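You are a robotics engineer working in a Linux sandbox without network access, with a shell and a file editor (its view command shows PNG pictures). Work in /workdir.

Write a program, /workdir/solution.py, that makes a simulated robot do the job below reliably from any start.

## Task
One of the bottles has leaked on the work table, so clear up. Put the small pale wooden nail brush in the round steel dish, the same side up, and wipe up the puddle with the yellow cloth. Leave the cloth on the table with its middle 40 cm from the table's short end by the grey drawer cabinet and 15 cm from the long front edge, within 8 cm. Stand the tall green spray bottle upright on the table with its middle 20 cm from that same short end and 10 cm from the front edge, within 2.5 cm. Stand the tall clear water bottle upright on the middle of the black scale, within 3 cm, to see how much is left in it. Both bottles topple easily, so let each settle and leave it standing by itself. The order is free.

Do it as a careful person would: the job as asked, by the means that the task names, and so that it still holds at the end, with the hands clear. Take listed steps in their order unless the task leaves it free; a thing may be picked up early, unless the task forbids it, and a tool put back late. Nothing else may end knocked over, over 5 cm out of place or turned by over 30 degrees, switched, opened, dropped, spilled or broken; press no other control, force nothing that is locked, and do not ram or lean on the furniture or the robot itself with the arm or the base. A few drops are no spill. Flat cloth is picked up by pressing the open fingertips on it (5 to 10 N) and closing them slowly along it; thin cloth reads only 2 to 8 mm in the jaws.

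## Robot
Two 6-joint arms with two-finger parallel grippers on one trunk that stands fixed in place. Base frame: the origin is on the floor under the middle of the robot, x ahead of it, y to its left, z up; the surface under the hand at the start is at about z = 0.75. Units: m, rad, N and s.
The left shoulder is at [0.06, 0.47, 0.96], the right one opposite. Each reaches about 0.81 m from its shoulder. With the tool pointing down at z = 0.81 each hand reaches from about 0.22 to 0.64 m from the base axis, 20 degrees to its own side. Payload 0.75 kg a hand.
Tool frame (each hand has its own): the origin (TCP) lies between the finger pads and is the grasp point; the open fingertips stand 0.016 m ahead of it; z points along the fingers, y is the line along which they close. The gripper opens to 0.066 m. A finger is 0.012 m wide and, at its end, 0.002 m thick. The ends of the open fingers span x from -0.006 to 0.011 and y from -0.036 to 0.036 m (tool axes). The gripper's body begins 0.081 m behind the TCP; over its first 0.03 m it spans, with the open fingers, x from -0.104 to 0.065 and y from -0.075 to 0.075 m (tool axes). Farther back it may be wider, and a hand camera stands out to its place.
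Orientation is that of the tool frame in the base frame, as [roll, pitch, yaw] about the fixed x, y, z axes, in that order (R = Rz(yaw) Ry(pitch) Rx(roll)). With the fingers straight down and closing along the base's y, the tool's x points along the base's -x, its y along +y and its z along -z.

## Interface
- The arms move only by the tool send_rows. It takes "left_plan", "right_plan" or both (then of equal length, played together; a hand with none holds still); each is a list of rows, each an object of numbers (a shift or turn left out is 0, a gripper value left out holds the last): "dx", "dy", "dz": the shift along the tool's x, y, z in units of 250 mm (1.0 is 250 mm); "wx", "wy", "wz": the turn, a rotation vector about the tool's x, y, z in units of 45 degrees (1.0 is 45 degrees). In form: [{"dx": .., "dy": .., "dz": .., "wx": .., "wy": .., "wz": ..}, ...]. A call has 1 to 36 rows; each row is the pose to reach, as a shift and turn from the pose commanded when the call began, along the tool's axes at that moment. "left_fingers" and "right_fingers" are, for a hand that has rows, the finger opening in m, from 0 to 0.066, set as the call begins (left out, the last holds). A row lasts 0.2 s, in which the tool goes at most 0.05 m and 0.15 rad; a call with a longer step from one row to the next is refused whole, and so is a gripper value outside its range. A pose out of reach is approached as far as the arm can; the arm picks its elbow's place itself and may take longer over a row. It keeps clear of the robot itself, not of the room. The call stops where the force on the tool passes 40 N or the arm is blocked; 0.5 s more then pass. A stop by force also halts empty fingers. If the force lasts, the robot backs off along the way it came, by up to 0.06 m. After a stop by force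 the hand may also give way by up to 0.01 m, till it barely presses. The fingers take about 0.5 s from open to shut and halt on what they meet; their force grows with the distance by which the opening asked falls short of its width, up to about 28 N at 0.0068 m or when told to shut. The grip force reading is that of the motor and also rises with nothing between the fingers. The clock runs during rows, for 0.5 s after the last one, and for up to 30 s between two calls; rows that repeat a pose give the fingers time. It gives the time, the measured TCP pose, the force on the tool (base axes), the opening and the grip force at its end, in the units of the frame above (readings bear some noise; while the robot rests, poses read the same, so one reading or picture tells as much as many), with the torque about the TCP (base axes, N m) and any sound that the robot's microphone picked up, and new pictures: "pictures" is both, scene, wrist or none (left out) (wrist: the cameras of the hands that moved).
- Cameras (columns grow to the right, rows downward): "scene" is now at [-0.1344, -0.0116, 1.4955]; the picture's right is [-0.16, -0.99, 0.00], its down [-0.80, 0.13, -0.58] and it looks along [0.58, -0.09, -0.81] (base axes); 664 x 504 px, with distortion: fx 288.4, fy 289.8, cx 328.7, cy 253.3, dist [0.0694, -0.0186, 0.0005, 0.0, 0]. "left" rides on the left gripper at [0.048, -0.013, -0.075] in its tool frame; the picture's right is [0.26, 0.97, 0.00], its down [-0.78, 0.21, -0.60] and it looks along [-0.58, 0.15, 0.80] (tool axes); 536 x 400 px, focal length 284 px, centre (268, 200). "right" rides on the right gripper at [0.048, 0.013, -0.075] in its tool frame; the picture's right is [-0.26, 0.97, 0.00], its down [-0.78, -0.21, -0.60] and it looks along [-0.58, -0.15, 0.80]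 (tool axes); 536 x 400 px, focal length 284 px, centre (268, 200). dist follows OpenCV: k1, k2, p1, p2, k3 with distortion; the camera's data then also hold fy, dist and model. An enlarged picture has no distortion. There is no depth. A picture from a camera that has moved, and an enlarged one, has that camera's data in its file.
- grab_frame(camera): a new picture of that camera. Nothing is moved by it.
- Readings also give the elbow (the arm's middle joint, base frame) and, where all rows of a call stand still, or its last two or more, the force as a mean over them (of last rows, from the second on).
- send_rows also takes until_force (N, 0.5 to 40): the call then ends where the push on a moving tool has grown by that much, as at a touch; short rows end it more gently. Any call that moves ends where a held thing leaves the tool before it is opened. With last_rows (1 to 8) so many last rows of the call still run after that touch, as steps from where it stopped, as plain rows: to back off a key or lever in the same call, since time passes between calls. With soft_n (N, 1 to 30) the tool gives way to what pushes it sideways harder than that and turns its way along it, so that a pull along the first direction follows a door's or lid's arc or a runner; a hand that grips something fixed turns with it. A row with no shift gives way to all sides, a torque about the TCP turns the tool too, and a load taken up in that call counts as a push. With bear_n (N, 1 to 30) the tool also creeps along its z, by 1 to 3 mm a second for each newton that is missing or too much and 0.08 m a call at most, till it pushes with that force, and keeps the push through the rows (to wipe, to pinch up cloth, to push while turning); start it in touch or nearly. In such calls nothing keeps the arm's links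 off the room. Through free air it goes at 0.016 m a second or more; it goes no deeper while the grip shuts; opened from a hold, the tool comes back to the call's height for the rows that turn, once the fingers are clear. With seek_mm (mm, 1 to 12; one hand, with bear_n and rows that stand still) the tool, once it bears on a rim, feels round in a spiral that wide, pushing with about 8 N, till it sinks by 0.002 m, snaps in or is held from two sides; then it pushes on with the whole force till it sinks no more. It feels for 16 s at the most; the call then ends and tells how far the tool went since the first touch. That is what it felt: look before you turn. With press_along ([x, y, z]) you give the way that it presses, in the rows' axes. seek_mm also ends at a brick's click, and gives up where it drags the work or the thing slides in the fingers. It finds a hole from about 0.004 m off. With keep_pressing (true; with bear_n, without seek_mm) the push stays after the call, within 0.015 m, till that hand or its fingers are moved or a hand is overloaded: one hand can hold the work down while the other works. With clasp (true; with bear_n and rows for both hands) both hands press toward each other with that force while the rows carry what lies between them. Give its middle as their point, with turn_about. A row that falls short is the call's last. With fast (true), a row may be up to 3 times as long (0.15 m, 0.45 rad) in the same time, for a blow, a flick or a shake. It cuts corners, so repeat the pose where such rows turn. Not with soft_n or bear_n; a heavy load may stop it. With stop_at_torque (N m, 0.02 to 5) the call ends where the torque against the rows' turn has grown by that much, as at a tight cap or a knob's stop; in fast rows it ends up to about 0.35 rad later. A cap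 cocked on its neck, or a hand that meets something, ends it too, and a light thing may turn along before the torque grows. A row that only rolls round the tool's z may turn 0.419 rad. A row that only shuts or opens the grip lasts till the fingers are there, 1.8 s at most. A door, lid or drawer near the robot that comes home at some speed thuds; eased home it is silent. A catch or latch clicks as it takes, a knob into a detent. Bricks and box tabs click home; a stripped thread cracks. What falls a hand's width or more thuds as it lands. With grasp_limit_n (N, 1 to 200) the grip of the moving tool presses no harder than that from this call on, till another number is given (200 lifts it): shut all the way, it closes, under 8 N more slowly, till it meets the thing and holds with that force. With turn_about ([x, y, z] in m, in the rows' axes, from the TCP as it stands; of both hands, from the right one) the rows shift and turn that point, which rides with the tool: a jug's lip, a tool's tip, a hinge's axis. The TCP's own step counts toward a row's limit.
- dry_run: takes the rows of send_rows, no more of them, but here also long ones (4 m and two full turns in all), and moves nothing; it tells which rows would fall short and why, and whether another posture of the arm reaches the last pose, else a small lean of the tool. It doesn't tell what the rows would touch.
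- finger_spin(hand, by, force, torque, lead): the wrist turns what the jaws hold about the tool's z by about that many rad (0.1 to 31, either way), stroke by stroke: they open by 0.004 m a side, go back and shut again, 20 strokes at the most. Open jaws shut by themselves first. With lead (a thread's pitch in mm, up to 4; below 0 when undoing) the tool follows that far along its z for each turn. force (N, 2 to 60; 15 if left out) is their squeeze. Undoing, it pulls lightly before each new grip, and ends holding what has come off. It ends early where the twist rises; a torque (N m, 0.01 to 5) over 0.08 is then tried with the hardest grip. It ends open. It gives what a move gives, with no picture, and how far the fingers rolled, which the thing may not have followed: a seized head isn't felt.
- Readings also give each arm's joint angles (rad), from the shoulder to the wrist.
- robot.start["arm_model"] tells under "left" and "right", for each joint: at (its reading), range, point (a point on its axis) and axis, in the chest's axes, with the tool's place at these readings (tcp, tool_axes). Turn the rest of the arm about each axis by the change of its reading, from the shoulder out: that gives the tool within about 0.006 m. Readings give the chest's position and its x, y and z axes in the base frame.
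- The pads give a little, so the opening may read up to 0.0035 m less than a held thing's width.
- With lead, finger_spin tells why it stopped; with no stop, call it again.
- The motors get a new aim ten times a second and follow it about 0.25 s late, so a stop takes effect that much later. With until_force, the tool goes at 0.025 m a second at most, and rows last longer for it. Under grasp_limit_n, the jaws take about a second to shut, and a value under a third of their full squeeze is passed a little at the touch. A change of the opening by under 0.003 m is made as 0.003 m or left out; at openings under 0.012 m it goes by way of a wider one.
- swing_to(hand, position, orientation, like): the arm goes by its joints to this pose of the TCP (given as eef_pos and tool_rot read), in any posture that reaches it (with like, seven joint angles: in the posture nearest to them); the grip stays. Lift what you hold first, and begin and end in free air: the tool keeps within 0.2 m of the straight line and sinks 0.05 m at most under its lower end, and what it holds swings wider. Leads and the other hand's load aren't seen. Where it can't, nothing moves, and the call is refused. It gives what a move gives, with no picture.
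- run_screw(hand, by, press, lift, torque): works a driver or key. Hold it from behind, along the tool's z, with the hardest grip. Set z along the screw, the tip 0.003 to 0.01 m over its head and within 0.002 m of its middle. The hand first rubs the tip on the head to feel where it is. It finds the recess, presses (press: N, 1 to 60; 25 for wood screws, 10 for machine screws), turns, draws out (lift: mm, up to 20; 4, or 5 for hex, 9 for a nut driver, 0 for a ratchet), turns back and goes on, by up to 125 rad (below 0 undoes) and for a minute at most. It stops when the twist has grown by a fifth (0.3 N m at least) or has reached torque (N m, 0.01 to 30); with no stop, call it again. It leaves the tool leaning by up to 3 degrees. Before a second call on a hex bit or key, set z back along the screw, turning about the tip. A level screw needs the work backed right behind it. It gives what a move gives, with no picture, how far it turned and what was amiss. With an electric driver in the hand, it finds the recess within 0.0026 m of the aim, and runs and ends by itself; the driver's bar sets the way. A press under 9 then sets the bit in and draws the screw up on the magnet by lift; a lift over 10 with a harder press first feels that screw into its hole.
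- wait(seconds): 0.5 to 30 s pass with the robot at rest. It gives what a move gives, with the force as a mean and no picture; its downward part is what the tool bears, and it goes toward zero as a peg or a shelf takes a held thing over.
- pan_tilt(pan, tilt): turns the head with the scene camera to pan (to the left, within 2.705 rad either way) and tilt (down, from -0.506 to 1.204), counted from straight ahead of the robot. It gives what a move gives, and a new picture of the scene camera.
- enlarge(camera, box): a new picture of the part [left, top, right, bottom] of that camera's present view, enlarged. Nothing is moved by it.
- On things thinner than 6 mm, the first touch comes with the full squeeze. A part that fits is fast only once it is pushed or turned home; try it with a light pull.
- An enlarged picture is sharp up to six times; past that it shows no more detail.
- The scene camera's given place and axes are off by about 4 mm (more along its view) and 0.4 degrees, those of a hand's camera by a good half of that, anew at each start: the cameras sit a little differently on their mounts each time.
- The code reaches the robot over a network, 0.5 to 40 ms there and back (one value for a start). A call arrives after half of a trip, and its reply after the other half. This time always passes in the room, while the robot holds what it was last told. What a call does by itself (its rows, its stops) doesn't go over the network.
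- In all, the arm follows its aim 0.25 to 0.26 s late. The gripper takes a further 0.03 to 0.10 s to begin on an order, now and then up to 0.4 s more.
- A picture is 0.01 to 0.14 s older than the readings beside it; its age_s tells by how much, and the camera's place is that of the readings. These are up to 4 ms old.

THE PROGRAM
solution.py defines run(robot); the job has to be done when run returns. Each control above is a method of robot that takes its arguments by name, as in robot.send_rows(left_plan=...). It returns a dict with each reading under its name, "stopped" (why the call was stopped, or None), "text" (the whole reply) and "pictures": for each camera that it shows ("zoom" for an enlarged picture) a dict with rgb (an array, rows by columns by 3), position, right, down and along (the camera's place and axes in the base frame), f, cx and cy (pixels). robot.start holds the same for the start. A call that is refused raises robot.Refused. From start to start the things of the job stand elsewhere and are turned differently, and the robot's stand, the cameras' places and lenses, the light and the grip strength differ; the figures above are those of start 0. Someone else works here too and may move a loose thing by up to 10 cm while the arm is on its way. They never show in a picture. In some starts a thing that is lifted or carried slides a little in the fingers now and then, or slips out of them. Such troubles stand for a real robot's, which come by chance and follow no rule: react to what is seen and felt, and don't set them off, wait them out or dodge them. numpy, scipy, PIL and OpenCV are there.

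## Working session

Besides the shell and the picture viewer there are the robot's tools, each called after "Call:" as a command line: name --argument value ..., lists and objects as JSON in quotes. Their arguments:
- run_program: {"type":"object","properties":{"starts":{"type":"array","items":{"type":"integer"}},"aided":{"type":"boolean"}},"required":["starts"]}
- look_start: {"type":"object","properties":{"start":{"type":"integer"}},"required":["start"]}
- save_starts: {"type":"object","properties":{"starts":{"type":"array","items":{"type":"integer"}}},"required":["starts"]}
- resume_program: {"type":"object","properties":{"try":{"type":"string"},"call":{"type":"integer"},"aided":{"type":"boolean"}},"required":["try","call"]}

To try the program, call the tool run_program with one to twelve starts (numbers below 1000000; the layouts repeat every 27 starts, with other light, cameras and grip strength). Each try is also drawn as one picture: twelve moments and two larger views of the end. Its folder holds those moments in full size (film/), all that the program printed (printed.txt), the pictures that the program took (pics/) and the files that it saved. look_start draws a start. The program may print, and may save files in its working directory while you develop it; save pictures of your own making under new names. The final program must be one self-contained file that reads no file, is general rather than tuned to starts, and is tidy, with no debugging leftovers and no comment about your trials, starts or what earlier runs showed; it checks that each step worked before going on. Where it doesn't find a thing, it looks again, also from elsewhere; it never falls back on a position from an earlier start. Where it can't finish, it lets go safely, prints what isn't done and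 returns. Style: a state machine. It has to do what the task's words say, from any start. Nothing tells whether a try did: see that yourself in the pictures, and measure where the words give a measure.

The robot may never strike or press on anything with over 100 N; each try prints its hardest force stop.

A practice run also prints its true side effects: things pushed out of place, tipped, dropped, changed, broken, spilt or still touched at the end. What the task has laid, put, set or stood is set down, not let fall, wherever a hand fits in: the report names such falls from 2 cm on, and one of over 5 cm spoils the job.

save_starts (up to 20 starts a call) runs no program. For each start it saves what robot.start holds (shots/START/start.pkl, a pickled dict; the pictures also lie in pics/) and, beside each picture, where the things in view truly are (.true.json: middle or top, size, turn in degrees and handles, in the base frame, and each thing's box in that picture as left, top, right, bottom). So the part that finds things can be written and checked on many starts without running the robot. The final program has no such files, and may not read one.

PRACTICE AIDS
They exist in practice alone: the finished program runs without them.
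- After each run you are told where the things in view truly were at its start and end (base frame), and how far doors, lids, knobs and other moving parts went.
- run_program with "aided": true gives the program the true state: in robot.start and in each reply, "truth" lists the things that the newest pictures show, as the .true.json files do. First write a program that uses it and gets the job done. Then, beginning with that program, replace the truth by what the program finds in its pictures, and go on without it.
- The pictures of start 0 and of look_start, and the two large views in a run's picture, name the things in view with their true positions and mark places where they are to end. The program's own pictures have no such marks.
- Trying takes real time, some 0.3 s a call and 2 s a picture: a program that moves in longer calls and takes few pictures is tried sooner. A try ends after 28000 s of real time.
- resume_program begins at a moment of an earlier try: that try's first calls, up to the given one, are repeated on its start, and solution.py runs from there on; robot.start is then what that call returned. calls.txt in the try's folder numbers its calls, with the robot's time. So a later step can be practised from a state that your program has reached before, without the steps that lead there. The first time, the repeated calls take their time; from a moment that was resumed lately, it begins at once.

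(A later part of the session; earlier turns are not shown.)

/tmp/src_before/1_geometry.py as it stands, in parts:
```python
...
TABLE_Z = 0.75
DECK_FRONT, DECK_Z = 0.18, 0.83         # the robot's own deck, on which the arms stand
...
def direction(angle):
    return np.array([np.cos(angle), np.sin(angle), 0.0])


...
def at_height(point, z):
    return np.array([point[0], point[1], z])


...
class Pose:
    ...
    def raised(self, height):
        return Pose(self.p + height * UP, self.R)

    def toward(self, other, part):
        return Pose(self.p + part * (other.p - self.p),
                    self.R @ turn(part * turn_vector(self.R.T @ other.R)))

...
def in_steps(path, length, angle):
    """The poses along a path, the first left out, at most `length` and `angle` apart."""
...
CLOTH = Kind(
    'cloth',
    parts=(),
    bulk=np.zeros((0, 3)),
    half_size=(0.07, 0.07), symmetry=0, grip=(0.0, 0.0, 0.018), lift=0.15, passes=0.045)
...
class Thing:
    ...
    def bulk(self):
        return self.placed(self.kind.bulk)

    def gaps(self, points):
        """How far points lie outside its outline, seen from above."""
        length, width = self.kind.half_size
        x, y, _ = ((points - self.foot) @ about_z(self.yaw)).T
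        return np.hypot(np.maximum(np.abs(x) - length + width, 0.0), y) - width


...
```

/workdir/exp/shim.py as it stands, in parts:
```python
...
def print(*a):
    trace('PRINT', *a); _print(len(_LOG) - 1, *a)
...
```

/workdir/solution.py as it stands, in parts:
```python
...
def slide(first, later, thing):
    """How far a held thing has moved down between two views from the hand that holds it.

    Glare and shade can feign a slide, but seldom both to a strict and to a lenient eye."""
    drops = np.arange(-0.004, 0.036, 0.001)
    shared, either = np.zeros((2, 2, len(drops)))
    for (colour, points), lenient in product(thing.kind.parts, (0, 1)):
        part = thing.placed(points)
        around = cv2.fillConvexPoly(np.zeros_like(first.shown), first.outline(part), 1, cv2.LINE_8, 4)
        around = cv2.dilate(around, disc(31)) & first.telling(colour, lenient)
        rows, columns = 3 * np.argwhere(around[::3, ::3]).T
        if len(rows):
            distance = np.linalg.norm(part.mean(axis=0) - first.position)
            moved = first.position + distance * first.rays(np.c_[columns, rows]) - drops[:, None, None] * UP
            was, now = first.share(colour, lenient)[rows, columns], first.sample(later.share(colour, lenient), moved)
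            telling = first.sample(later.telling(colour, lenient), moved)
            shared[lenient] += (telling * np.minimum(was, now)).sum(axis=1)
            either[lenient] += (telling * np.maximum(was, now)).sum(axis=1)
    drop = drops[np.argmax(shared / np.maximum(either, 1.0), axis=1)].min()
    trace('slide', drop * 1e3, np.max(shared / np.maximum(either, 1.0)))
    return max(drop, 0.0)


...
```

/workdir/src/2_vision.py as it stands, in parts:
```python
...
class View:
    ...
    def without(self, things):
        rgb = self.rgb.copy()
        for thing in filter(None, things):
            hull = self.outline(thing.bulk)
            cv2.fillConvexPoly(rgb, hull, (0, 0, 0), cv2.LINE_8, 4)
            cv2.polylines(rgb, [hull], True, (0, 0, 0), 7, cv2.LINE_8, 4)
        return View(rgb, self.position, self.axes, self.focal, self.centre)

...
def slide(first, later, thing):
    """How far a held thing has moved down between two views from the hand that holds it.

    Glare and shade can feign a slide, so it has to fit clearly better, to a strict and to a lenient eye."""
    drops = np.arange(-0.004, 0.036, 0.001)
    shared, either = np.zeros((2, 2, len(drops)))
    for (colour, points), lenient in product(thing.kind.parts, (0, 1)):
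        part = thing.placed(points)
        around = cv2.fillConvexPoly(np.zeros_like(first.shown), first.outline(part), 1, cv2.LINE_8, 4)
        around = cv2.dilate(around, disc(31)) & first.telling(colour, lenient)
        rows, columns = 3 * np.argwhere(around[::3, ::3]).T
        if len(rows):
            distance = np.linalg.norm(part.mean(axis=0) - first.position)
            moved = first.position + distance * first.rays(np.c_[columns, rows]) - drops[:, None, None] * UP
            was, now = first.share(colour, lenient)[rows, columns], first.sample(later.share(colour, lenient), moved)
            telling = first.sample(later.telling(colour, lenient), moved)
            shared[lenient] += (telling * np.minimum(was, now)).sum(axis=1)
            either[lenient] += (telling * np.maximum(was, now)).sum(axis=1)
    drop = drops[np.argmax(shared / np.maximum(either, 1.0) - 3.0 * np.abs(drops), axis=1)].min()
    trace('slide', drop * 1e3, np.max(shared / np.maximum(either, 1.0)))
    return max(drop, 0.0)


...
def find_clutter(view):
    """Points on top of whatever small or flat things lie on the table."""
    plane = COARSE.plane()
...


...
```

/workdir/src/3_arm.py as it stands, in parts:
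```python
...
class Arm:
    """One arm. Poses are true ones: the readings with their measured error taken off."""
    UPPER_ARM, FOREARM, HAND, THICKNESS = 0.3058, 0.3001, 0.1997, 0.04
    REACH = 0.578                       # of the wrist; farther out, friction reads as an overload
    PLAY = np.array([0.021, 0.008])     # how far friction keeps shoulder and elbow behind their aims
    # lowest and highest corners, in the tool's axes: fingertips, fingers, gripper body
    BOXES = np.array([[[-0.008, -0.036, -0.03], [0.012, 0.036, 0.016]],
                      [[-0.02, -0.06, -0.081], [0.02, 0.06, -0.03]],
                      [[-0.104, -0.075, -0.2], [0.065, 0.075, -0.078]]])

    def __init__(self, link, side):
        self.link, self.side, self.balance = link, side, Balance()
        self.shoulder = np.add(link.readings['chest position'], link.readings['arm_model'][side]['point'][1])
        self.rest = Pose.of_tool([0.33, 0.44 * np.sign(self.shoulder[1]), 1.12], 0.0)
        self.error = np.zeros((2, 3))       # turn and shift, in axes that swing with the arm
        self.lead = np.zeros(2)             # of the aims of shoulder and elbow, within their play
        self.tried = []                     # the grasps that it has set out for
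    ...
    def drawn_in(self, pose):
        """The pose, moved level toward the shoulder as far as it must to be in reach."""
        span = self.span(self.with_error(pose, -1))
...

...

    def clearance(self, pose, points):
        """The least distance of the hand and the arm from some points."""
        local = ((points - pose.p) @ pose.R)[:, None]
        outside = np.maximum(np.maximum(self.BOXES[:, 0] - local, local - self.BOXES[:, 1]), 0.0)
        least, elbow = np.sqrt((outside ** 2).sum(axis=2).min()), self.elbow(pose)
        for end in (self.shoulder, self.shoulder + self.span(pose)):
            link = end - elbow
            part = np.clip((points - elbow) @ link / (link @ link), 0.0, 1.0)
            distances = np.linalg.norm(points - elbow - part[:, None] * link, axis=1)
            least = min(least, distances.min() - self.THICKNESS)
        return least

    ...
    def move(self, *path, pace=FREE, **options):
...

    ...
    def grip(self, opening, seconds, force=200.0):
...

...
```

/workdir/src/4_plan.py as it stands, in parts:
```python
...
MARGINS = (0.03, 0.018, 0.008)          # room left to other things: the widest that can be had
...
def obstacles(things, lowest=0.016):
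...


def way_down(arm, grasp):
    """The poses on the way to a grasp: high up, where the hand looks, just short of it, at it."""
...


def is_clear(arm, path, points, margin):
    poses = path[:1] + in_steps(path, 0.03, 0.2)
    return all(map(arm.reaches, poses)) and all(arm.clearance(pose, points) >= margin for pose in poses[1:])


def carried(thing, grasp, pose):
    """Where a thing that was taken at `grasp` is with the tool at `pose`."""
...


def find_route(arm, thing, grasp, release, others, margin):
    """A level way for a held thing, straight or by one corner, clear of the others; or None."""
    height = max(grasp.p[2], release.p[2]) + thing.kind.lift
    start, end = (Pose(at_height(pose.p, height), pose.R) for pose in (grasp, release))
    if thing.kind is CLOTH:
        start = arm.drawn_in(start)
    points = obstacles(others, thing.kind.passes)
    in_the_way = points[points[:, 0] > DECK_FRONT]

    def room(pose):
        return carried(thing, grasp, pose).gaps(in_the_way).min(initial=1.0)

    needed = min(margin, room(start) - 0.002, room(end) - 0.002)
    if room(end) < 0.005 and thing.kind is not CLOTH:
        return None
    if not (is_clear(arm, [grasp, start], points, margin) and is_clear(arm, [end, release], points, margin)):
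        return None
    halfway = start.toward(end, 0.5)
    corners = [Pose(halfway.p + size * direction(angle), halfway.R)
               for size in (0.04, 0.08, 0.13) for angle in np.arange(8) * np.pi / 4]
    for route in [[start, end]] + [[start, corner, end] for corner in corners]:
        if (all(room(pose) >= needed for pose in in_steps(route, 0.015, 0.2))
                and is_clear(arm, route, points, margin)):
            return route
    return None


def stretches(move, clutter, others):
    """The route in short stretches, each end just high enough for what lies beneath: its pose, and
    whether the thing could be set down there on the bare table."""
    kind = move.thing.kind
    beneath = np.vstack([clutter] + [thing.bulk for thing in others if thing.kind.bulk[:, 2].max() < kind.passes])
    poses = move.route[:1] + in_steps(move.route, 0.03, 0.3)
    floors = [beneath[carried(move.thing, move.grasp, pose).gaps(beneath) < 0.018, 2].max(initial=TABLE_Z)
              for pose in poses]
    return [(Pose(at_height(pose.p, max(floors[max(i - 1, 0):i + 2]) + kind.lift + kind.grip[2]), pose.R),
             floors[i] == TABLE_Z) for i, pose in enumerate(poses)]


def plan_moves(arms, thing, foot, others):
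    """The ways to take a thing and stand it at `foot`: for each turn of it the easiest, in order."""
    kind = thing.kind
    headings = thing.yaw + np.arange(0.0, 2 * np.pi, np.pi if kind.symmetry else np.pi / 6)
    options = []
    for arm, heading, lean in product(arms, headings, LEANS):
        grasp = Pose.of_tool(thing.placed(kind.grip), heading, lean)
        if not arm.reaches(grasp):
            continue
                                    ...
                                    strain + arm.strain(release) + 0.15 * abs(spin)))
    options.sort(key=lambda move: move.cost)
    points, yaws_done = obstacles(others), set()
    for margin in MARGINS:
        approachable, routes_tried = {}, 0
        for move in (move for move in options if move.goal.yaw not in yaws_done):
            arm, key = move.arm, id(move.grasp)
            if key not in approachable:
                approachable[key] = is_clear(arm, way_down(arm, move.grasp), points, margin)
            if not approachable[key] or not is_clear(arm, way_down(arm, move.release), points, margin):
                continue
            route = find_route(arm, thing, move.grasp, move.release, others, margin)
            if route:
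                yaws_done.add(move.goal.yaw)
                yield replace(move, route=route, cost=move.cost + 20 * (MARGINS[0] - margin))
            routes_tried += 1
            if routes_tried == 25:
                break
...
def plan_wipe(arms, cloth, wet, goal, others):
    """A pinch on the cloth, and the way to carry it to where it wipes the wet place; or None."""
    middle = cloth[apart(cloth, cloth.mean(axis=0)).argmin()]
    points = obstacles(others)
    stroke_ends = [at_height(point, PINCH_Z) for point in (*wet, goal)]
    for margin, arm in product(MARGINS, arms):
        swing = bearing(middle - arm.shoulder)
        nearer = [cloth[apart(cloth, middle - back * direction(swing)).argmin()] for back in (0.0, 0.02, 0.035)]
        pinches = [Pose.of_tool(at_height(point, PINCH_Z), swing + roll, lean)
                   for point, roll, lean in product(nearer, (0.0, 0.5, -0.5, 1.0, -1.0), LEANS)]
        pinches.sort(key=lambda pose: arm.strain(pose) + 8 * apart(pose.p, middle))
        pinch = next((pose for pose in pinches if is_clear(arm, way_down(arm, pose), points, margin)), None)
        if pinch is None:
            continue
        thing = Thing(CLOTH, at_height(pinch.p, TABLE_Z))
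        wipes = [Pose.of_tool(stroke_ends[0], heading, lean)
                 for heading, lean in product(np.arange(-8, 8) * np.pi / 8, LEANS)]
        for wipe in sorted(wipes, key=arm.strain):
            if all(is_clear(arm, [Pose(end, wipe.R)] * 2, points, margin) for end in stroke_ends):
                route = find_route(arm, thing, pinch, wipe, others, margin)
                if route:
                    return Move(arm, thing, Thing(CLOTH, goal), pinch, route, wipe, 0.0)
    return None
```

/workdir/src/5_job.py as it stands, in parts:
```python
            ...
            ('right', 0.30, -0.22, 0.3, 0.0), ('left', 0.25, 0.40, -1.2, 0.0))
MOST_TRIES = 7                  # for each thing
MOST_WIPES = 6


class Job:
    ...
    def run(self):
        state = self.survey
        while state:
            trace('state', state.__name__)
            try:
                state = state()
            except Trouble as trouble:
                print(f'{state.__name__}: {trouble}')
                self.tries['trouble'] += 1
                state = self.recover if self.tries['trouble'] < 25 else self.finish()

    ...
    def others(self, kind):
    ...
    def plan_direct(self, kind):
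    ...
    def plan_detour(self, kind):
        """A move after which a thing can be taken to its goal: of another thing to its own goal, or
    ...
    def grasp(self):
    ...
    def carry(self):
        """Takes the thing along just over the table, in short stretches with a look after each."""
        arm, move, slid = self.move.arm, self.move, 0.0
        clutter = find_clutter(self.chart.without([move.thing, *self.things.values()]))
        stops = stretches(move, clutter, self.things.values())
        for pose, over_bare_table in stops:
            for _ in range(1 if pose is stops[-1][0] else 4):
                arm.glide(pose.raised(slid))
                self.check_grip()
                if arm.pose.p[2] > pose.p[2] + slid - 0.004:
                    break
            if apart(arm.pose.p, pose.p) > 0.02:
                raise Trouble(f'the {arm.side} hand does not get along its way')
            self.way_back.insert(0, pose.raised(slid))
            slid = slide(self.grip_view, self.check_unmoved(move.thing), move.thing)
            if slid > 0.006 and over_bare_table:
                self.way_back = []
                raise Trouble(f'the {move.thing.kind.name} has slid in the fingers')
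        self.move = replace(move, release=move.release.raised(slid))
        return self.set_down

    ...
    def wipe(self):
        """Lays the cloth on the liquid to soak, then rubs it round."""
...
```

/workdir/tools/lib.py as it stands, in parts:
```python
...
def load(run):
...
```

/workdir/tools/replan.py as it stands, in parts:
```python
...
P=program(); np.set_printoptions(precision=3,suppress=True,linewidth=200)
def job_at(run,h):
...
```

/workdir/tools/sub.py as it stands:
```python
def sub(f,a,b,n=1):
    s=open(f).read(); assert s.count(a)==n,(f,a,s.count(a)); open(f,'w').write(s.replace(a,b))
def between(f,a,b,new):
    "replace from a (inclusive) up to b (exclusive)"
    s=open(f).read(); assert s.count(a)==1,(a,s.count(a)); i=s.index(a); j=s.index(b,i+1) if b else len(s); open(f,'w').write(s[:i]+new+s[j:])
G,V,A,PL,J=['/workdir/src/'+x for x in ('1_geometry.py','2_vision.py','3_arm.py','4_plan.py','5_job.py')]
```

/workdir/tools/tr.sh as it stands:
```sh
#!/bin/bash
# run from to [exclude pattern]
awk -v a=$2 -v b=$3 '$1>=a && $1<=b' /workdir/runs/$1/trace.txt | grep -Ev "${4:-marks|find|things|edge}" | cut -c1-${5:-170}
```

```bash
cd /workdir && python - <<'E'
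import sys; sys.path.insert(0,'tools')
from sub import *
sub(V,"    drop = drops[np.argmax(shared / np.maximum(either, 1.0), axis=1)].min()\n","    drop = drops[np.argmax(shared / np.maximum(either, 1.0) - 3.0 * np.abs(drops), axis=1)].min()\n")
sub(V,"    Glare and shade can feign a slide, but seldom both to a strict and to a lenient eye.","    Glare and shade can feign a slide, so it has to fit clearly better, to a strict and to a lenient eye.")
E
cat runs/023_start555/printed.txt; tools/tr.sh 023_start555 195 410 "marks|find|edge|gains|uncovered|refit|last|look " 200 | cut -c1-200 | grep -v things | head -150
```

```text
239 carry: the spray bottle has slid in the fingers
271 carry: the spray bottle has slid in the fingers
304 carry: the right arm was stopped: stopped in row 4 (right hand): the force on the tool passed its limit at 40 N (the readings are from after the stop); the commanded pose is now the measured one
331 carry: the right arm was stopped: stopped in row 3 (right hand): the force on the tool passed its limit at 40 N (the readings are from after the stop); the commanded pose is now the measured one
540 The job is done.
195 state choose
195 state approach
195 move spray bottle right [ 0.4463 -0.0541  0.957 ] 0.010 0.550 [0.4125 0.033  0.957 ] 1.510 2 1.148
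196 at right [ 0.3712 -0.0532  1.041 ] [ 1.9201  1.6461 -8.9788] 0.066
201 at right [ 0.3913 -0.051   0.9999] [ -0.9566   3.5708 -12.499 ] 0.066
203 at right [ 0.4233 -0.0516  0.9831] [  2.4789   1.4718 -12.2529] 0.066
204 at right [ 0.4237 -0.0518  0.9804] [  2.8718   1.2741 -14.9529] 0.066
205 at right [ 0.4223 -0.0537  0.9957] [ 1.4689 -0.6249  0.3471] 0.066
207 at right [ 0.4382 -0.0525  0.9589] [-4.4854  1.3735  1.9371] 0.066
208 at right [ 0.4436 -0.0544  0.9581] [ 0.9148 -0.6034  1.1371] 0.066
208 state grasp
210 at right [ 0.4453 -0.053   0.9591] [1.6942 1.4014 1.    ] 0.024
211 at right [ 0.4452 -0.0531  0.9591] [-0.0999 -0.1     0.    ] 0.024
212 state carry
213 TRUTH surface cleaner [ 0.435 -0.047  0.868] 1.000 1 [0.755, 0.982]
213 at right [ 0.4452 -0.0535  0.965 ] [-1.0566  0.5276 -5.9629] 0.024
214 TRUTH surface cleaner [ 0.435 -0.046  0.872] 1.000 1 [0.759, 0.986]
214 at right [ 0.4459 -0.0532  0.9686] [-0.3624  0.829  -2.3629] 0.024
218 slide 0.000 0.990
219 TRUTH surface cleaner [ 0.431 -0.038  0.863] 18.000 2 [0.749, 0.977]
219 at right [ 0.441  -0.04    0.9649] [ 1.4475 -3.3689 -6.0857] 0.024
220 TRUTH surface cleaner [ 0.429 -0.032  0.866] 18.000 0 [0.753, 0.979]
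220 at right [ 0.4397 -0.0366  0.9678] [ 0.2096  0.0217 -3.1857] 0.024
224 slide 4.000 0.913
225 TRUTH surface cleaner [ 0.421 -0.02   0.869] 35.000 1 [0.756, 0.982]
225 at right [ 0.4299 -0.0196  0.9714] [-2.8515 -0.3914 -3.6404] 0.024
227 TRUTH surface cleaner [ 0.423 -0.017  0.871] 35.000 1 [0.759, 0.984]
229 slide 4.000 0.915
230 TRUTH surface cleaner [ 0.424 -0.001  0.881] 52.000 1 [0.767, 0.995]
230 at right [ 0.4284 -0.0016  0.9835] [2.3894 0.2588 8.467 ] 0.024
234 slide 4.000 0.873
235 TRUTH surface cleaner [0.419 0.015 0.878] 69.000 1 [0.764, 0.991]
235 at right [0.4206 0.0172 0.9798] [1.3128 1.6134 4.8462] 0.024
239 slide 9.000 0.724
239 PRINT carry: the spray bottle has slid in the fingers
239 state recover
240 TRUTH surface cleaner [0.422 0.018 0.863] 70.000 2 [0.749, 0.977]
240 at right [0.4238 0.0194 0.9656] [  2.1893   1.9998 -14.5   ] 0.024
241 at right [0.4241 0.0194 0.9656] [ 0.2957 -0.0001  0.    ] 0.024
242 at right [0.4244 0.0198 0.9671] [0.2999 0.4    1.5   ] 0.034
243 TRUTH surface cleaner [0.425 0.019 0.862] 70.000 0 [0.75, 0.975]
243 at right [0.4262 0.0213 0.9706] [1.7899 1.4998 3.5   ] 0.066
244 at right [ 0.4174 -0.0026  1.0129] [ 0.3165 -0.7236  4.8284] 0.066
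245 at right [ 0.4024 -0.0445  1.054 ] [2.6089 2.0284 4.0152] 0.066
245 state survey
246 at right [ 0.3186 -0.4426  1.1243] [-11.3807  -2.6174   4.3152] 0.066
249 state choose
249 state approach
249 move spray bottle right [0.4324 0.0204 0.957 ] 1.277 0.550 [ 0.3613 -0.0394  0.957 ] 1.877 2 0.912
250 at right [ 0.4096 -0.0599  1.0469] [-0.4756 -6.6255 -3.0848] 0.066
255 at right [ 0.4184 -0.0316  1.013 ] [ 1.616  -0.292   0.5783] 0.066
257 at right [0.4222 0.0042 0.9974] [2.106  3.5723 2.0794] 0.066
258 at right [0.4206 0.0031 0.992 ] [ 0.4194  2.4723 -3.3206] 0.066
259 at right [0.4198 0.0023 0.9949] [-0.3775  1.6723 -0.4206] 0.066
261 at right [0.4301 0.0212 0.9586] [ 2.1788 -1.0669  1.5519] 0.066
262 at right [0.4292 0.0222 0.9574] [ 1.3012 -0.0684  0.3519] 0.066
262 state grasp
264 at right [0.4304 0.0235 0.9575] [0.1163 1.7006 1.1   ] 0.026
265 at right [0.4306 0.0245 0.9578] [0.2076 1.0003 0.3   ] 0.024
266 state carry
267 TRUTH surface cleaner [0.427 0.012 0.862] 73.000 0 [0.75, 0.975]
267 at right [0.4324 0.0231 0.9694] [ 0.0214  2.7238 -1.599 ] 0.024
271 slide 14.000 0.587
271 PRINT carry: the spray bottle has slid in the fingers
271 state recover
272 TRUTH surface cleaner [0.429 0.014 0.862] 73.000 0 [0.75, 0.975]
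272 at right [0.433  0.0234 0.9706] [1.0925 0.7003 0.4   ] 0.024
273 at right [0.4329 0.0237 0.972 ] [-0.0958  0.2998  1.4   ] 0.034
274 at right [0.4339 0.0249 0.9772] [0.9986 1.2001 5.2   ] 0.066
275 at right [0.4268 0.0031 1.0337] [ 0.5919  1.5111 18.7862] 0.066
276 at right [ 0.4109 -0.0447  1.0677] [-2.39   -5.4547 17.7383] 0.066
276 state survey
277 at right [ 0.3243 -0.4477  1.1298] [-5.7094 -7.6607  9.8383] 0.066
280 state choose
280 state approach
280 move spray bottle right [0.4366 0.0139 0.957 ] 1.307 0.450 [ 0.361  -0.0395  0.957 ] 1.907 2 1.006
281 at right [ 0.4167 -0.0489  1.0527] [-2.9745 -0.095   2.7383] 0.066
286 at right [ 0.4247 -0.0319  1.0165] [0.7158 0.7863 0.9736] 0.066
288 at right [ 0.4285 -0.0017  1.0002] [2.2698 1.1967 2.6304] 0.066
290 at right [0.4332 0.0154 0.9597] [ 1.1192 -0.2167  2.657 ] 0.066
291 at right [0.433  0.0158 0.9552] [ 0.9262  0.1835 -1.843 ] 0.066
292 at right [0.4318 0.0153 0.9516] [-0.361  -0.3163 -5.443 ] 0.066
293 at right [0.4327 0.0161 0.9574] [0.6335 0.4836 0.357 ] 0.066
293 state grasp
295 at right [0.4334 0.0163 0.9615] [0.6 0.8 4.4] 0.024
296 TRUTH surface cleaner [0.432 0.015 0.865] 73.000 1 [0.752, 0.978]
296 at right [0.4346 0.0174 0.9642] [1.2931 1.0998 2.7   ] 0.024
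297 state carry
298 TRUTH surface cleaner [0.432 0.011 0.865] 75.000 1 [0.752, 0.978]
298 at right [0.4349 0.0161 0.9634] [-1.6389  2.2432 -7.6195] 0.024
299 TRUTH surface cleaner [0.433 0.009 0.873] 75.000 1 [0.76, 0.986]
299 at right [0.437  0.0135 0.9713] [ 0.4049 -0.3563  0.2805] 0.024
303 slide 0.000 0.936
304 STOPPED stopped in row 4 (right hand): the force on the tool passed its limit at 40 N (the readings are from after the stop); the commanded pose is now the measured one
304 TRUTH surface cleaner [0.428 0.003 0.863] 78.000 1 [0.75, 0.977]
304 PRINT carry: the right arm was stopped: stopped in row 4 (right hand): the force on the tool passed its limit at 40 N (the readings are from after the stop); the commanded pose is now the measured
304 state recover
305 TRUTH surface cleaner [0.434 0.009 0.863] 75.000 1 [0.75, 0.977]
305 at right [0.4386 0.015  0.9617] [ 2.0824  1.1222 -9.3192] 0.024
306 TRUTH surface cleaner [0.436 0.012 0.863] 74.000 1 [0.75, 0.977]
306 at right [0.4401 0.0175 0.9615] [ 1.407   2.5002 -0.2   ] 0.024
307 at right [0.4407 0.0173 0.9673] [ 0.6883 -0.2004  5.8   ] 0.034
308 at right [0.4425 0.0196 0.9719] [1.7994 2.3    4.6   ] 0.066
309 at right [0.4359 0.0043 1.017 ] [-0.7711  3.9694  4.8657] 0.066
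310 at right [ 0.4299 -0.0386  1.056 ] [ 4.159  -1.5252  5.9808] 0.066
310 state survey
311 at right [ 0.3278 -0.4402  1.1225] [-2.1623 -0.1878  2.4808] 0.066
314 state choose
314 state approach
314 move spray bottle right [0.4418 0.0103 0.957 ] 1.303 0.550 [ 0.3611 -0.0395  0.957 ] 1.903 2 0.921
315 at right [ 0.4223 -0.0693  1.0428] [ 0.8632 -5.365  -7.2192] 0.066
320 at right [ 0.4277 -0.0413  1.0125] [0.1529 0.4449 0.0642] 0.066
322 at right [ 0.4306 -0.0093  0.9977] [-1.0996  1.1994  2.313 ] 0.066
324 at right [0.4395 0.0136 0.958 ] [1.4927 0.7543 1.0288] 0.066
324 state grasp
326 at right [0.4408 0.0155 0.9587] [0.8146 2.4003 0.6   ] 0.024
327 at right [0.4418 0.0167 0.9588] [0.9989 1.2    0.1   ] 0.024
328 state carry
329 TRUTH surface cleaner [0.437 0.006 0.863] 75.000 1 [0.75, 0.976]
329 at right [0.4413 0.0128 0.9584] [ -0.5521   2.485  -12.634 ] 0.024
330 TRUTH surface cleaner [0.437 0.003 0.869] 75.000 1 [0.756, 0.983]
330 at right [0.4422 0.0101 0.9645] [ 0.4056 -0.2136 -6.534 ] 0.024
331 STOPPED stopped in row 3 (right hand): the force on the tool passed its limit at 40 N (the readings are from after the stop); the commanded pose is now the measured one
331 TRUTH surface cleaner [0.436 0.002 0.866] 75.000 2 [0.752, 0.98]
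331 PRINT carry: the right arm was stopped: stopped in row 3 (right hand): the force on the tool passed its limit at 40 N (the readings are from after the stop); the commanded pose is now the measured
331 state recover
332 TRUTH surface cleaner [0.437 0.004 0.863] 75.000 2 [0.749, 0.977]
332 at right [0.4421 0.0115 0.9585] [ 0.9089  1.9997 -3.2   ] 0.024
333 at right [0.4425 0.0121 0.9583] [ 0.4009  0.6    -0.2   ] 0.024
334 TRUTH surface cleaner [0.435 0.001 0.862] 74.000 0 [0.75, 0.975]
334 at right [0.4425 0.0117 0.9579] [-0.0042 -0.3999 -0.4   ] 0.034
335 at right [0.4431 0.0121 0.9604] [0.6947 0.4002 2.5   ] 0.066
336 at right [ 0.4373 -0.0094  1.0011] [0.2237 1.3402 2.4031] 0.066
337 at right [ 0.4231 -0.0612  1.0537] [-0.6743 -0.6036  3.666 ] 0.066
337 state survey
338 at right [ 0.3264 -0.4447  1.1242] [-3.6059 -4.7172  4.166 ] 0.066
341 state choose
341 state approach
341 move spray bottle right [0.4419 0.0019 0.957 ] 1.293 0.450 [ 0.3611 -0.0395  0.957 ] 1.893 2 0.938
342 at right [ 0.4249 -0.0637  1.0429] [ 0.7742 -3.2233 -7.134 ] 0.066
347 at right [ 0.4285 -0.0448  1.0149] [-0.1814 -0.2651 -0.6216] 0.066
349 at right [ 0.4342 -0.0135  0.9953] [ 1.2692  2.3956 -2.1796] 0.066
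351 at right [0.4374 0.005  0.9545] [-0.1406  1.0552 -2.481 ] 0.066
352 at right [0.4363 0.0043 0.9512] [-1.2328  0.3552 -5.781 ] 0.066
353 at right [0.4366 0.0047 0.956 ] [-0.9326  0.7552 -0.981 ] 0.066
353 state grasp
355 at right [0.4394 0.007  0.9633] [2.2959 2.5998 7.2   ] 0.024
356 at right [0.4394 0.0062 0.9633] [-0.0089 -0.8004  0.    ] 0.024
357 state carry
358 TRUTH surface cleaner [ 0.438 -0.005  0.87 ] 74.000 1 [0.757, 0.983]
```

```bash
cd /workdir && cat tools/forces.py; python - <<'E'
import sys; sys.path.insert(0,'tools')
from lib import *
np.set_printoptions(precision=3,suppress=True,linewidth=200)
log=load('023_start555')
for i in list(range(208,233))+list(range(294,306))+list(range(325,334)):
    n,k,o=log[i]
    if n=='send_rows':
        print(i,len(k.get('right_plan',[])),'bear' if 'bear_n' in k else '',o['right_eef_pos'],o['right_ft_force'],o['right_ft_torque'],o['right_joint angles'],o['stopped'])
print(log[304][2]['text'][:900]); print(log[331][2]['text'][:900])
E
```

```text
import sys,os; sys.path.insert(0,'/workdir/tools')
from lib import *
P=program(); R={}
for run in sorted(r for r in os.listdir('/workdir/runs') if r[:3] in sys.argv[1:]):
    log=load(run); st={}; cur=None; kind=None
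    for l in open(f'/workdir/runs/{run}/trace.txt'):
        w=l.split()
        if w[1]=='move': kind=w[2]
        if w[1]=='state': cur=w[2]
        if w[1]=='at': st[int(w[0])]=(cur,kind,w[2])
    for i,(cur,kind,side) in st.items():
        n,k,o=log[i]
        if n!='send_rows' or 'bear_n' in k: continue
        Rm=P.Rotation.from_euler('xyz',o[side+'_tool_rot']).as_matrix(); w=np.array(o[side+'_eef_pos'])-0.1997*Rm[:,2]-[0.06,0.47 if side=='left' else -0.47,0.96]
        key=kind if cur in('carry','set_down') else 'free'
        R.setdefault(key,[]).append((np.linalg.norm(w),np.linalg.norm(o[side+'_ft_force'])))
for k,v in R.items():
    v=np.array(v); print(k)
    for lo,hi in ((0,.45),(.45,.5),(.5,.53),(.53,.55),(.55,.56),(.56,.57),(.57,.6)):
        f=v[(v[:,0]>=lo)&(v[:,0]<hi),1]
        if len(f): print('  %.2f-%.2f n=%3d  median %.0f  max %.0f'%(lo,hi,len(f),np.median(f),f.max()))
208 2  [0.4461, -0.0439, 0.9568] [-11.7, -15.9, -1.4] [-0.36, 0.16, -0.21] [0.986, 0.576, 0.0, 1.173, -0.506, 1.108, 1.094] None
210 8  [0.4478, -0.0425, 0.9578] [-6.7, -9.1, -0.1] [0.36, -0.11, 0.16] [0.986, 0.578, 0.0, 1.168, -0.51, 1.105, 1.103] None
211 2  [0.4477, -0.0426, 0.9578] [-11.1, -16.9, -0.4] [0.39, -0.37, 0.24] [0.986, 0.578, 0.0, 1.166, -0.51, 1.107, 1.103] None
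213 3  [0.4477, -0.043, 0.9637] [-2.9, -2.8, -12.2] [0.25, -0.31, 0.19] [0.983, 0.578, 0.0, 1.143, -0.492, 1.133, 1.066] None
214 3  [0.4484, -0.0427, 0.9673] [-2.7, -3.5, -13.1] [0.4, -0.09, 0.17] [0.983, 0.578, 0.0, 1.131, -0.49, 1.143, 1.061] None
219 7  [0.4427, -0.0287, 0.9615] [12.5, 21.6, -4.4] [-0.4, 0.05, -0.18] [0.97, 0.539, 0.0, 1.215, -0.41, 0.99, 0.766] None
220 3  [0.4414, -0.0253, 0.9644] [10.6, 17.5, -7.0] [-0.3, 0.04, -0.12] [0.969, 0.532, 0.0, 1.22, -0.391, 0.969, 0.759] None
225 7  [0.4312, -0.0084, 0.9674] [9.6, 12.8, -9.8] [-0.39, 0.23, -0.11] [0.955, 0.513, 0.0, 1.239, -0.234, 0.887, 0.391] None
230 7  [0.4293, 0.0102, 0.9793] [-15.0, -18.2, -9.1] [0.04, -0.17, 0.0] [0.92, 0.518, 0.0, 1.199, -0.019, 0.852, -0.031] None
295 8  [0.4331, 0.0277, 0.9568] [5.2, 6.0, -0.5] [-0.1, 0.24, 0.06] [0.878, 0.696, 0.0, 0.93, 0.178, 1.084, -0.492] None
296 2  [0.4344, 0.0288, 0.9595] [-13.7, -17.4, -12.3] [0.43, -0.22, -0.03] [0.878, 0.696, 0.0, 0.923, 0.175, 1.084, -0.49] None
298 3  [0.435, 0.0269, 0.9591] [-21.2, -22.0, -10.9] [0.29, -0.32, -0.07] [0.869, 0.717, 0.0, 0.88, 0.188, 1.134, -0.531] None
299 3  [0.4371, 0.0243, 0.967] [-4.9, -3.8, -12.6] [0.24, -0.36, -0.09] [0.86, 0.717, 0.0, 0.853, 0.199, 1.166, -0.534] None
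304 5  [0.4312, 0.0195, 0.9567] [-18.1, -21.0, -9.2] [0.39, -0.19, -0.05] [0.855, 0.696, 0.0, 0.922, 0.227, 1.14, -0.609] stopped in row 4 (right hand): the force on the tool passed its limit at 40 N (the readings are from after the stop); the commanded pose is now the measured one
305 4  [0.4383, 0.0258, 0.957] [-7.0, -8.9, -3.6] [-0.24, 0.33, 0.12] [0.862, 0.731, 0.0, 0.859, 0.192, 1.15, -0.531] None
326 8  [0.4405, 0.0265, 0.9547] [-7.7, -9.1, 0.2] [-0.25, 0.31, 0.07] [0.846, 0.654, 0.0, 1.04, 0.272, 0.948, -0.602] None
327 2  [0.4415, 0.0277, 0.9548] [-17.2, -21.0, 0.4] [0.21, -0.09, -0.14] [0.848, 0.66, 0.0, 1.033, 0.269, 0.946, -0.599] None
329 4  [0.4416, 0.0236, 0.9549] [-0.6, 2.0, -10.0] [0.3, -0.42, -0.1] [0.841, 0.66, 0.0, 1.026, 0.274, 0.974, -0.616] None
330 4  [0.4426, 0.0209, 0.961] [5.6, 7.4, -13.3] [0.42, -0.2, -0.1] [0.836, 0.656, 0.0, 1.011, 0.274, 1.0, -0.609] None
331 3  [0.4415, 0.0203, 0.9582] [-5.2, -3.2, -4.2] [0.38, -0.18, -0.15] [0.834, 0.654, 0.0, 1.023, 0.281, 0.993, -0.616] stopped in row 3 (right hand): the force on the tool passed its limit at 40 N (the readings are from after the stop); the commanded pose is now the measured one
332 12 bear [0.4424, 0.0223, 0.955] [7.9, 7.4, 9.6] [-0.59, 0.62, 0.17] [0.834, 0.654, 0.0, 1.038, 0.29, 0.965, -0.623] None
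333 8 bear [0.4428, 0.0229, 0.9548] [-1.5, -1.4, 3.7] [0.06, 0.1, -0.04] [0.834, 0.654, 0.0, 1.04, 0.293, 0.958, -0.623] NoneTraceback (most recent call last):
  File "<stdin>", line 9, in <module>
KeyError: 'text'
```

```bash
cd /workdir && python - <<'E'
import sys; sys.path.insert(0,'tools')
from sub import *
sub(A,'''    def clearance(self, pose, points):
        """The least distance of the hand and the arm from some points."""
        local = ((points - pose.p) @ pose.R)[:, None]
        outside = np.maximum(np.maximum(self.BOXES[:, 0] - local, local - self.BOXES[:, 1]), 0.0)
''','''    def clearance(self, pose, points, opening):
        """The least distance of the hand, opened so far, and the arm from some points."""
        local, boxes = ((points - pose.p) @ pose.R)[:, None], self.BOXES.copy()
        boxes[:2, :, 1] += [-opening / 2, opening / 2]
        outside = np.maximum(np.maximum(boxes[:, 0] - local, local - boxes[:, 1]), 0.0)
''')
sub(A,'''    # lowest and highest corners, in the tool's axes: fingertips, fingers, gripper body
    BOXES = np.array([[[-0.008, -0.036, -0.03], [0.012, 0.036, 0.016]],
                      [[-0.02, -0.06, -0.081], [0.02, 0.06, -0.03]],
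''','''    # lowest and highest corners, in the tool's axes: shut fingertips, shut fingers, gripper body
    BOXES = np.array([[[-0.008, -0.003, -0.03], [0.012, 0.003, 0.016]],
                      [[-0.02, -0.027, -0.081], [0.02, 0.027, -0.03]],
''')
sub(PL,'''def is_clear(arm, path, points, margin):
    poses = path[:1] + in_steps(path, 0.03, 0.2)
    return all(map(arm.reaches, poses)) and all(arm.clearance(pose, points) >= margin for pose in poses[1:])
''','''def is_clear(arm, path, kind, points, margin):
    """Whether the arm, opened for a kind of thing, reaches all along a path and keeps off the points."""
    poses = path[:1] + in_steps(path, 0.03, 0.2)
    return (all(map(arm.reaches, poses))
            and all(arm.clearance(pose, points, kind.opening) >= margin for pose in poses[1:]))
''')
between(PL,'def find_route(','def plan_moves(','''def find_route(arm, thing, grasp, release, others, margin):
    """A level way for a held thing, straight or by one corner, clear of the others; or None."""
    kind = thing.kind
    height = max(grasp.p[2], release.p[2]) + kind.lift
    start, end = (Pose(at_height(pose.p, height), pose.R) for pose in (grasp, release))
    if kind is CLOTH:
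        start = arm.drawn_in(start)
    points = obstacles(others, kind.passes)
    in_the_way = points[points[:, 0] > DECK_FRONT]

    def room(pose):
        return carried(thing, grasp, pose).gaps(in_the_way).min(initial=1.0)

    needed = min(margin, room(start) - 0.002, room(end) - 0.002)
    if room(end) < 0.005 and kind is not CLOTH:
        return None
    if not all(is_clear(arm, path, kind, points, margin) for path in ([grasp, start], [end, release])):
        return None
    halfway = start.toward(end, 0.5)
    corners = [Pose(halfway.p + size * direction(angle), halfway.R)
               for size in (0.04, 0.08, 0.13) for angle in np.arange(8) * np.pi / 4]
    for route in [[start, end]] + [[start, corner, end] for corner in corners]:
        if (all(room(pose) >= needed for pose in in_steps(route, 0.015, 0.2))
                and is_clear(arm, route, kind, points, margin)):
            return route
    return None


def stretches(move, clutter, others):
    """The route in short stretches, each end just high enough for what lies beneath: its pose, and
    whether the thing could be set down there on the bare table, with room to take it again."""
    kind = move.thing.kind
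    low_things = [thing for thing in others if thing.kind.bulk[:, 2].max() < kind.passes]
    beneath = np.vstack([clutter] + [thing.bulk for thing in low_things])
    poses = [Pose(at_height(pose.p, TABLE_Z + kind.grip[2]), pose.R)
             for pose in move.route[:1] + in_steps(move.route, 0.03, 0.3)]
    floors = [beneath[carried(move.thing, move.grasp, pose).gaps(beneath) < 0.018, 2].max(initial=TABLE_Z)
              for pose in poses]
    return [(pose.raised(max(floors[max(i - 1, 0):i + 2]) - TABLE_Z + kind.lift),
             floors[i] == TABLE_Z and move.arm.clearance(pose, obstacles(low_things), kind.opening) > MARGINS[1])
            for i, pose in enumerate(poses)]


''')
sub(PL,"is_clear(arm, way_down(arm, move.grasp), points, margin)","is_clear(arm, way_down(arm, move.grasp), kind, points, margin)")
sub(PL,"is_clear(arm, way_down(arm, move.release), points, margin)","is_clear(arm, way_down(arm, move.release), kind, points, margin)")
sub(PL,"is_clear(arm, way_down(arm, pose), points, margin)","is_clear(arm, way_down(arm, pose), CLOTH, points, margin)")
sub(PL,"is_clear(arm, [Pose(end, wipe.R)] * 2, points, margin)","is_clear(arm, [Pose(end, wipe.R)] * 2, CLOTH, points, margin)")
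sub(J,"MOST_TRIES = 7                  # for each thing\nMOST_WIPES = 6\n","MOST_TRIES = 12                 # for each thing\nMOST_WIPES = 6\nMOST_TROUBLES = 35\n")
sub(J,"self.tries['trouble'] < 25","self.tries['trouble'] < MOST_TROUBLES")
sub(J,"over_bare_table","can_stand",2)
E
cat > tools/t_558.py <<'E'
import sys; sys.path.insert(0,'/workdir/tools')
from replan import *
for h in (175,251,298):
    J=job_at('023_start558',h); t=time.time(); m=J.plan_direct(P.BRUSH) or J.plan_detour(P.BRUSH)
    print(h,J.things[P.BRUSH].foot,m and (m.thing.kind.name,m.arm.side,m.grasp.heading,m.goal.foot,m.cost),time.time()-t)
J=job_at('023_start558',125); m=J.plan_direct(P.BRUSH)
for p,f in P.stretches(m,P.find_clutter(J.chart.without(J.things.values())),J.others(P.BRUSH)): print(p.p,f)
E
python tools/t_558.py; cat tools/t_stress.py; cat tools/build.py
```

```text
175 [0.459 0.281 0.75 ] ('brush', 'left', np.float64(-0.3106559722169311), array([0.504, 0.388, 0.764]), np.float64(0.44336931666355495)) 0.04400134086608887
251 [0.465 0.279 0.75 ] ('brush', 'left', np.float64(-0.2696189516205889), array([0.506, 0.388, 0.764]), np.float64(0.6236940245350868)) 0.039896249771118164
298 [0.465 0.279 0.75 ] ('brush', 'left', np.float64(-0.24285843603355506), array([0.506, 0.388, 0.764]), np.float64(0.6243049061902111)) 0.04076886177062988
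[0.398 0.211 0.789] True
[0.414 0.236 0.789] True
[0.429 0.261 0.831] True
[0.444 0.287 0.831] False
[0.459 0.312 0.831] False
[0.474 0.337 0.831] False
[0.489 0.363 0.831] False
[0.504 0.388 0.831] False
# plan every layout with noisy places and arm errors
import sys; sys.path.insert(0,'/workdir/tools')
from t_all import *
def fake(J,d):
    def f(chart,table,puddle):
        g=P.COARSE.plane()[::12,::12].reshape(-1,3)
        ok=(g[:,0]>0.295+d[0])&(g[:,0]<0.445+d[0])&(g[:,1]<0.37+d[1])&(g[:,1]>-0.2+d[1])
        for t in J.things.values():
            ok&=t.gaps(g)>0.05
            if t.kind in(P.SPRAY,P.WATER): ok&=~((g[:,0]>t.foot[0])&(abs(g[:,1]-t.foot[1]*(g[:,0]+.13)/(t.foot[0]+.13))<0.085))
        return [(s,30*max(0.055-P.apart(s,puddle).min(initial=1.),0.)) for s in g[ok]]
    return f
def case(a):
    row,seed=a; rng=np.random.default_rng(seed*100+int(row.split()[0])); J=job(row); d=J.table.corner[:2]-[0.22,0.42]
    off=np.r_[rng.normal(0,0.005,2),0]
    J.things={k:P.Thing(k,t.foot+off,t.yaw) for k,t in J.things.items()}; J.table=P.Table(J.table.corner+off,0.); J.cloth=J.cloth+off
    if seed%2 and 1:
        for _ in range(30):
            b=J.things[P.BRUSH]; n=P.Thing(P.BRUSH,b.foot+rng.uniform(0.04,0.1)*P.direction(rng.uniform(0,7)),b.yaw+rng.normal(0,0.4))
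            if all(t.gaps(n.bulk).min()>0.015 for t in J.others(P.BRUSH)) and J.table.from_front(n.bulk).min()>0.01 and n.bulk[:,0].max()<0.5+d[0]: J.things[P.BRUSH]=n; break
    for arm in J.arms.values(): arm.error=np.array([np.radians(rng.normal(0,[2.3,1.6,2.8])),off+rng.normal(0,0.004,3)])
    P.free_spots=fake(J,d); s=''; t00=time.time()
    for i in range(10):
        st=J.choose(); m=J.move
        if st in(J.finish,J.survey): s+=' FINISH'; break
        s+=' | %s %s c%.1f'%(m.thing.kind.name[:2],m.arm.side[0],m.cost)
        if m.thing.kind is P.CLOTH:
            s+=''.join(' LEFT:'+k.name for k in (P.BRUSH,P.SPRAY,P.WATER) if not J.is_in_place(k)); break
        J.things[m.thing.kind]=P.Thing(m.thing.kind,m.goal.foot+np.r_[rng.normal(0,0.004,2),0],m.goal.yaw+rng.normal(0,0.05))
        if not J.is_in_place(m.thing.kind): s+=' *(%.2f %.2f y%.1f wet%.0f)'%(*(m.goal.foot[:2]-d),m.goal.yaw,P.apart(m.goal.foot,J.wet).min()*1e3)
    return row.split()[0],seed,s,time.time()-t00
if __name__=='__main__':
    from multiprocessing import Pool
    seeds=range(int(sys.argv[1]),int(sys.argv[2]))
    with Pool(2) as p:
        for n,seed,s,t in p.imap(case,[(r,s) for r in rows for s in seeds if len(sys.argv)<4 or r.split()[0] in sys.argv[3:]]):
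            if '*' in s or 'LEFT' in s or 'FINISH' in s or t>8: print(n,seed,s,'%.0fs'%t,flush=True)
import sys,glob,ast
src=''.join(open(f).read() for f in sorted(glob.glob('/workdir/src/[0-9]*.py')))
if 'final' in sys.argv:
    lines=src.split('\n'); drop=set()
    for n in ast.walk(ast.parse(src)):
        if isinstance(n,ast.Expr) and isinstance(n.value,ast.Call) and getattr(n.value.func,'id','')=='trace': drop|=set(range(n.lineno-1,n.end_lineno))
    src='\n'.join(l for i,l in enumerate(lines) if i not in drop)
else:
    src+=open('/workdir/exp/shim.py').read()+''.join(open(f).read() for f in sys.argv[1:])
compile(src,'solution.py','exec'); open('/workdir/solution.py','w').write(src); print(len(src.split('\n')),'lines')
```

```bash
cd /workdir && python tools/build.py
```

```text
1512 lines
```

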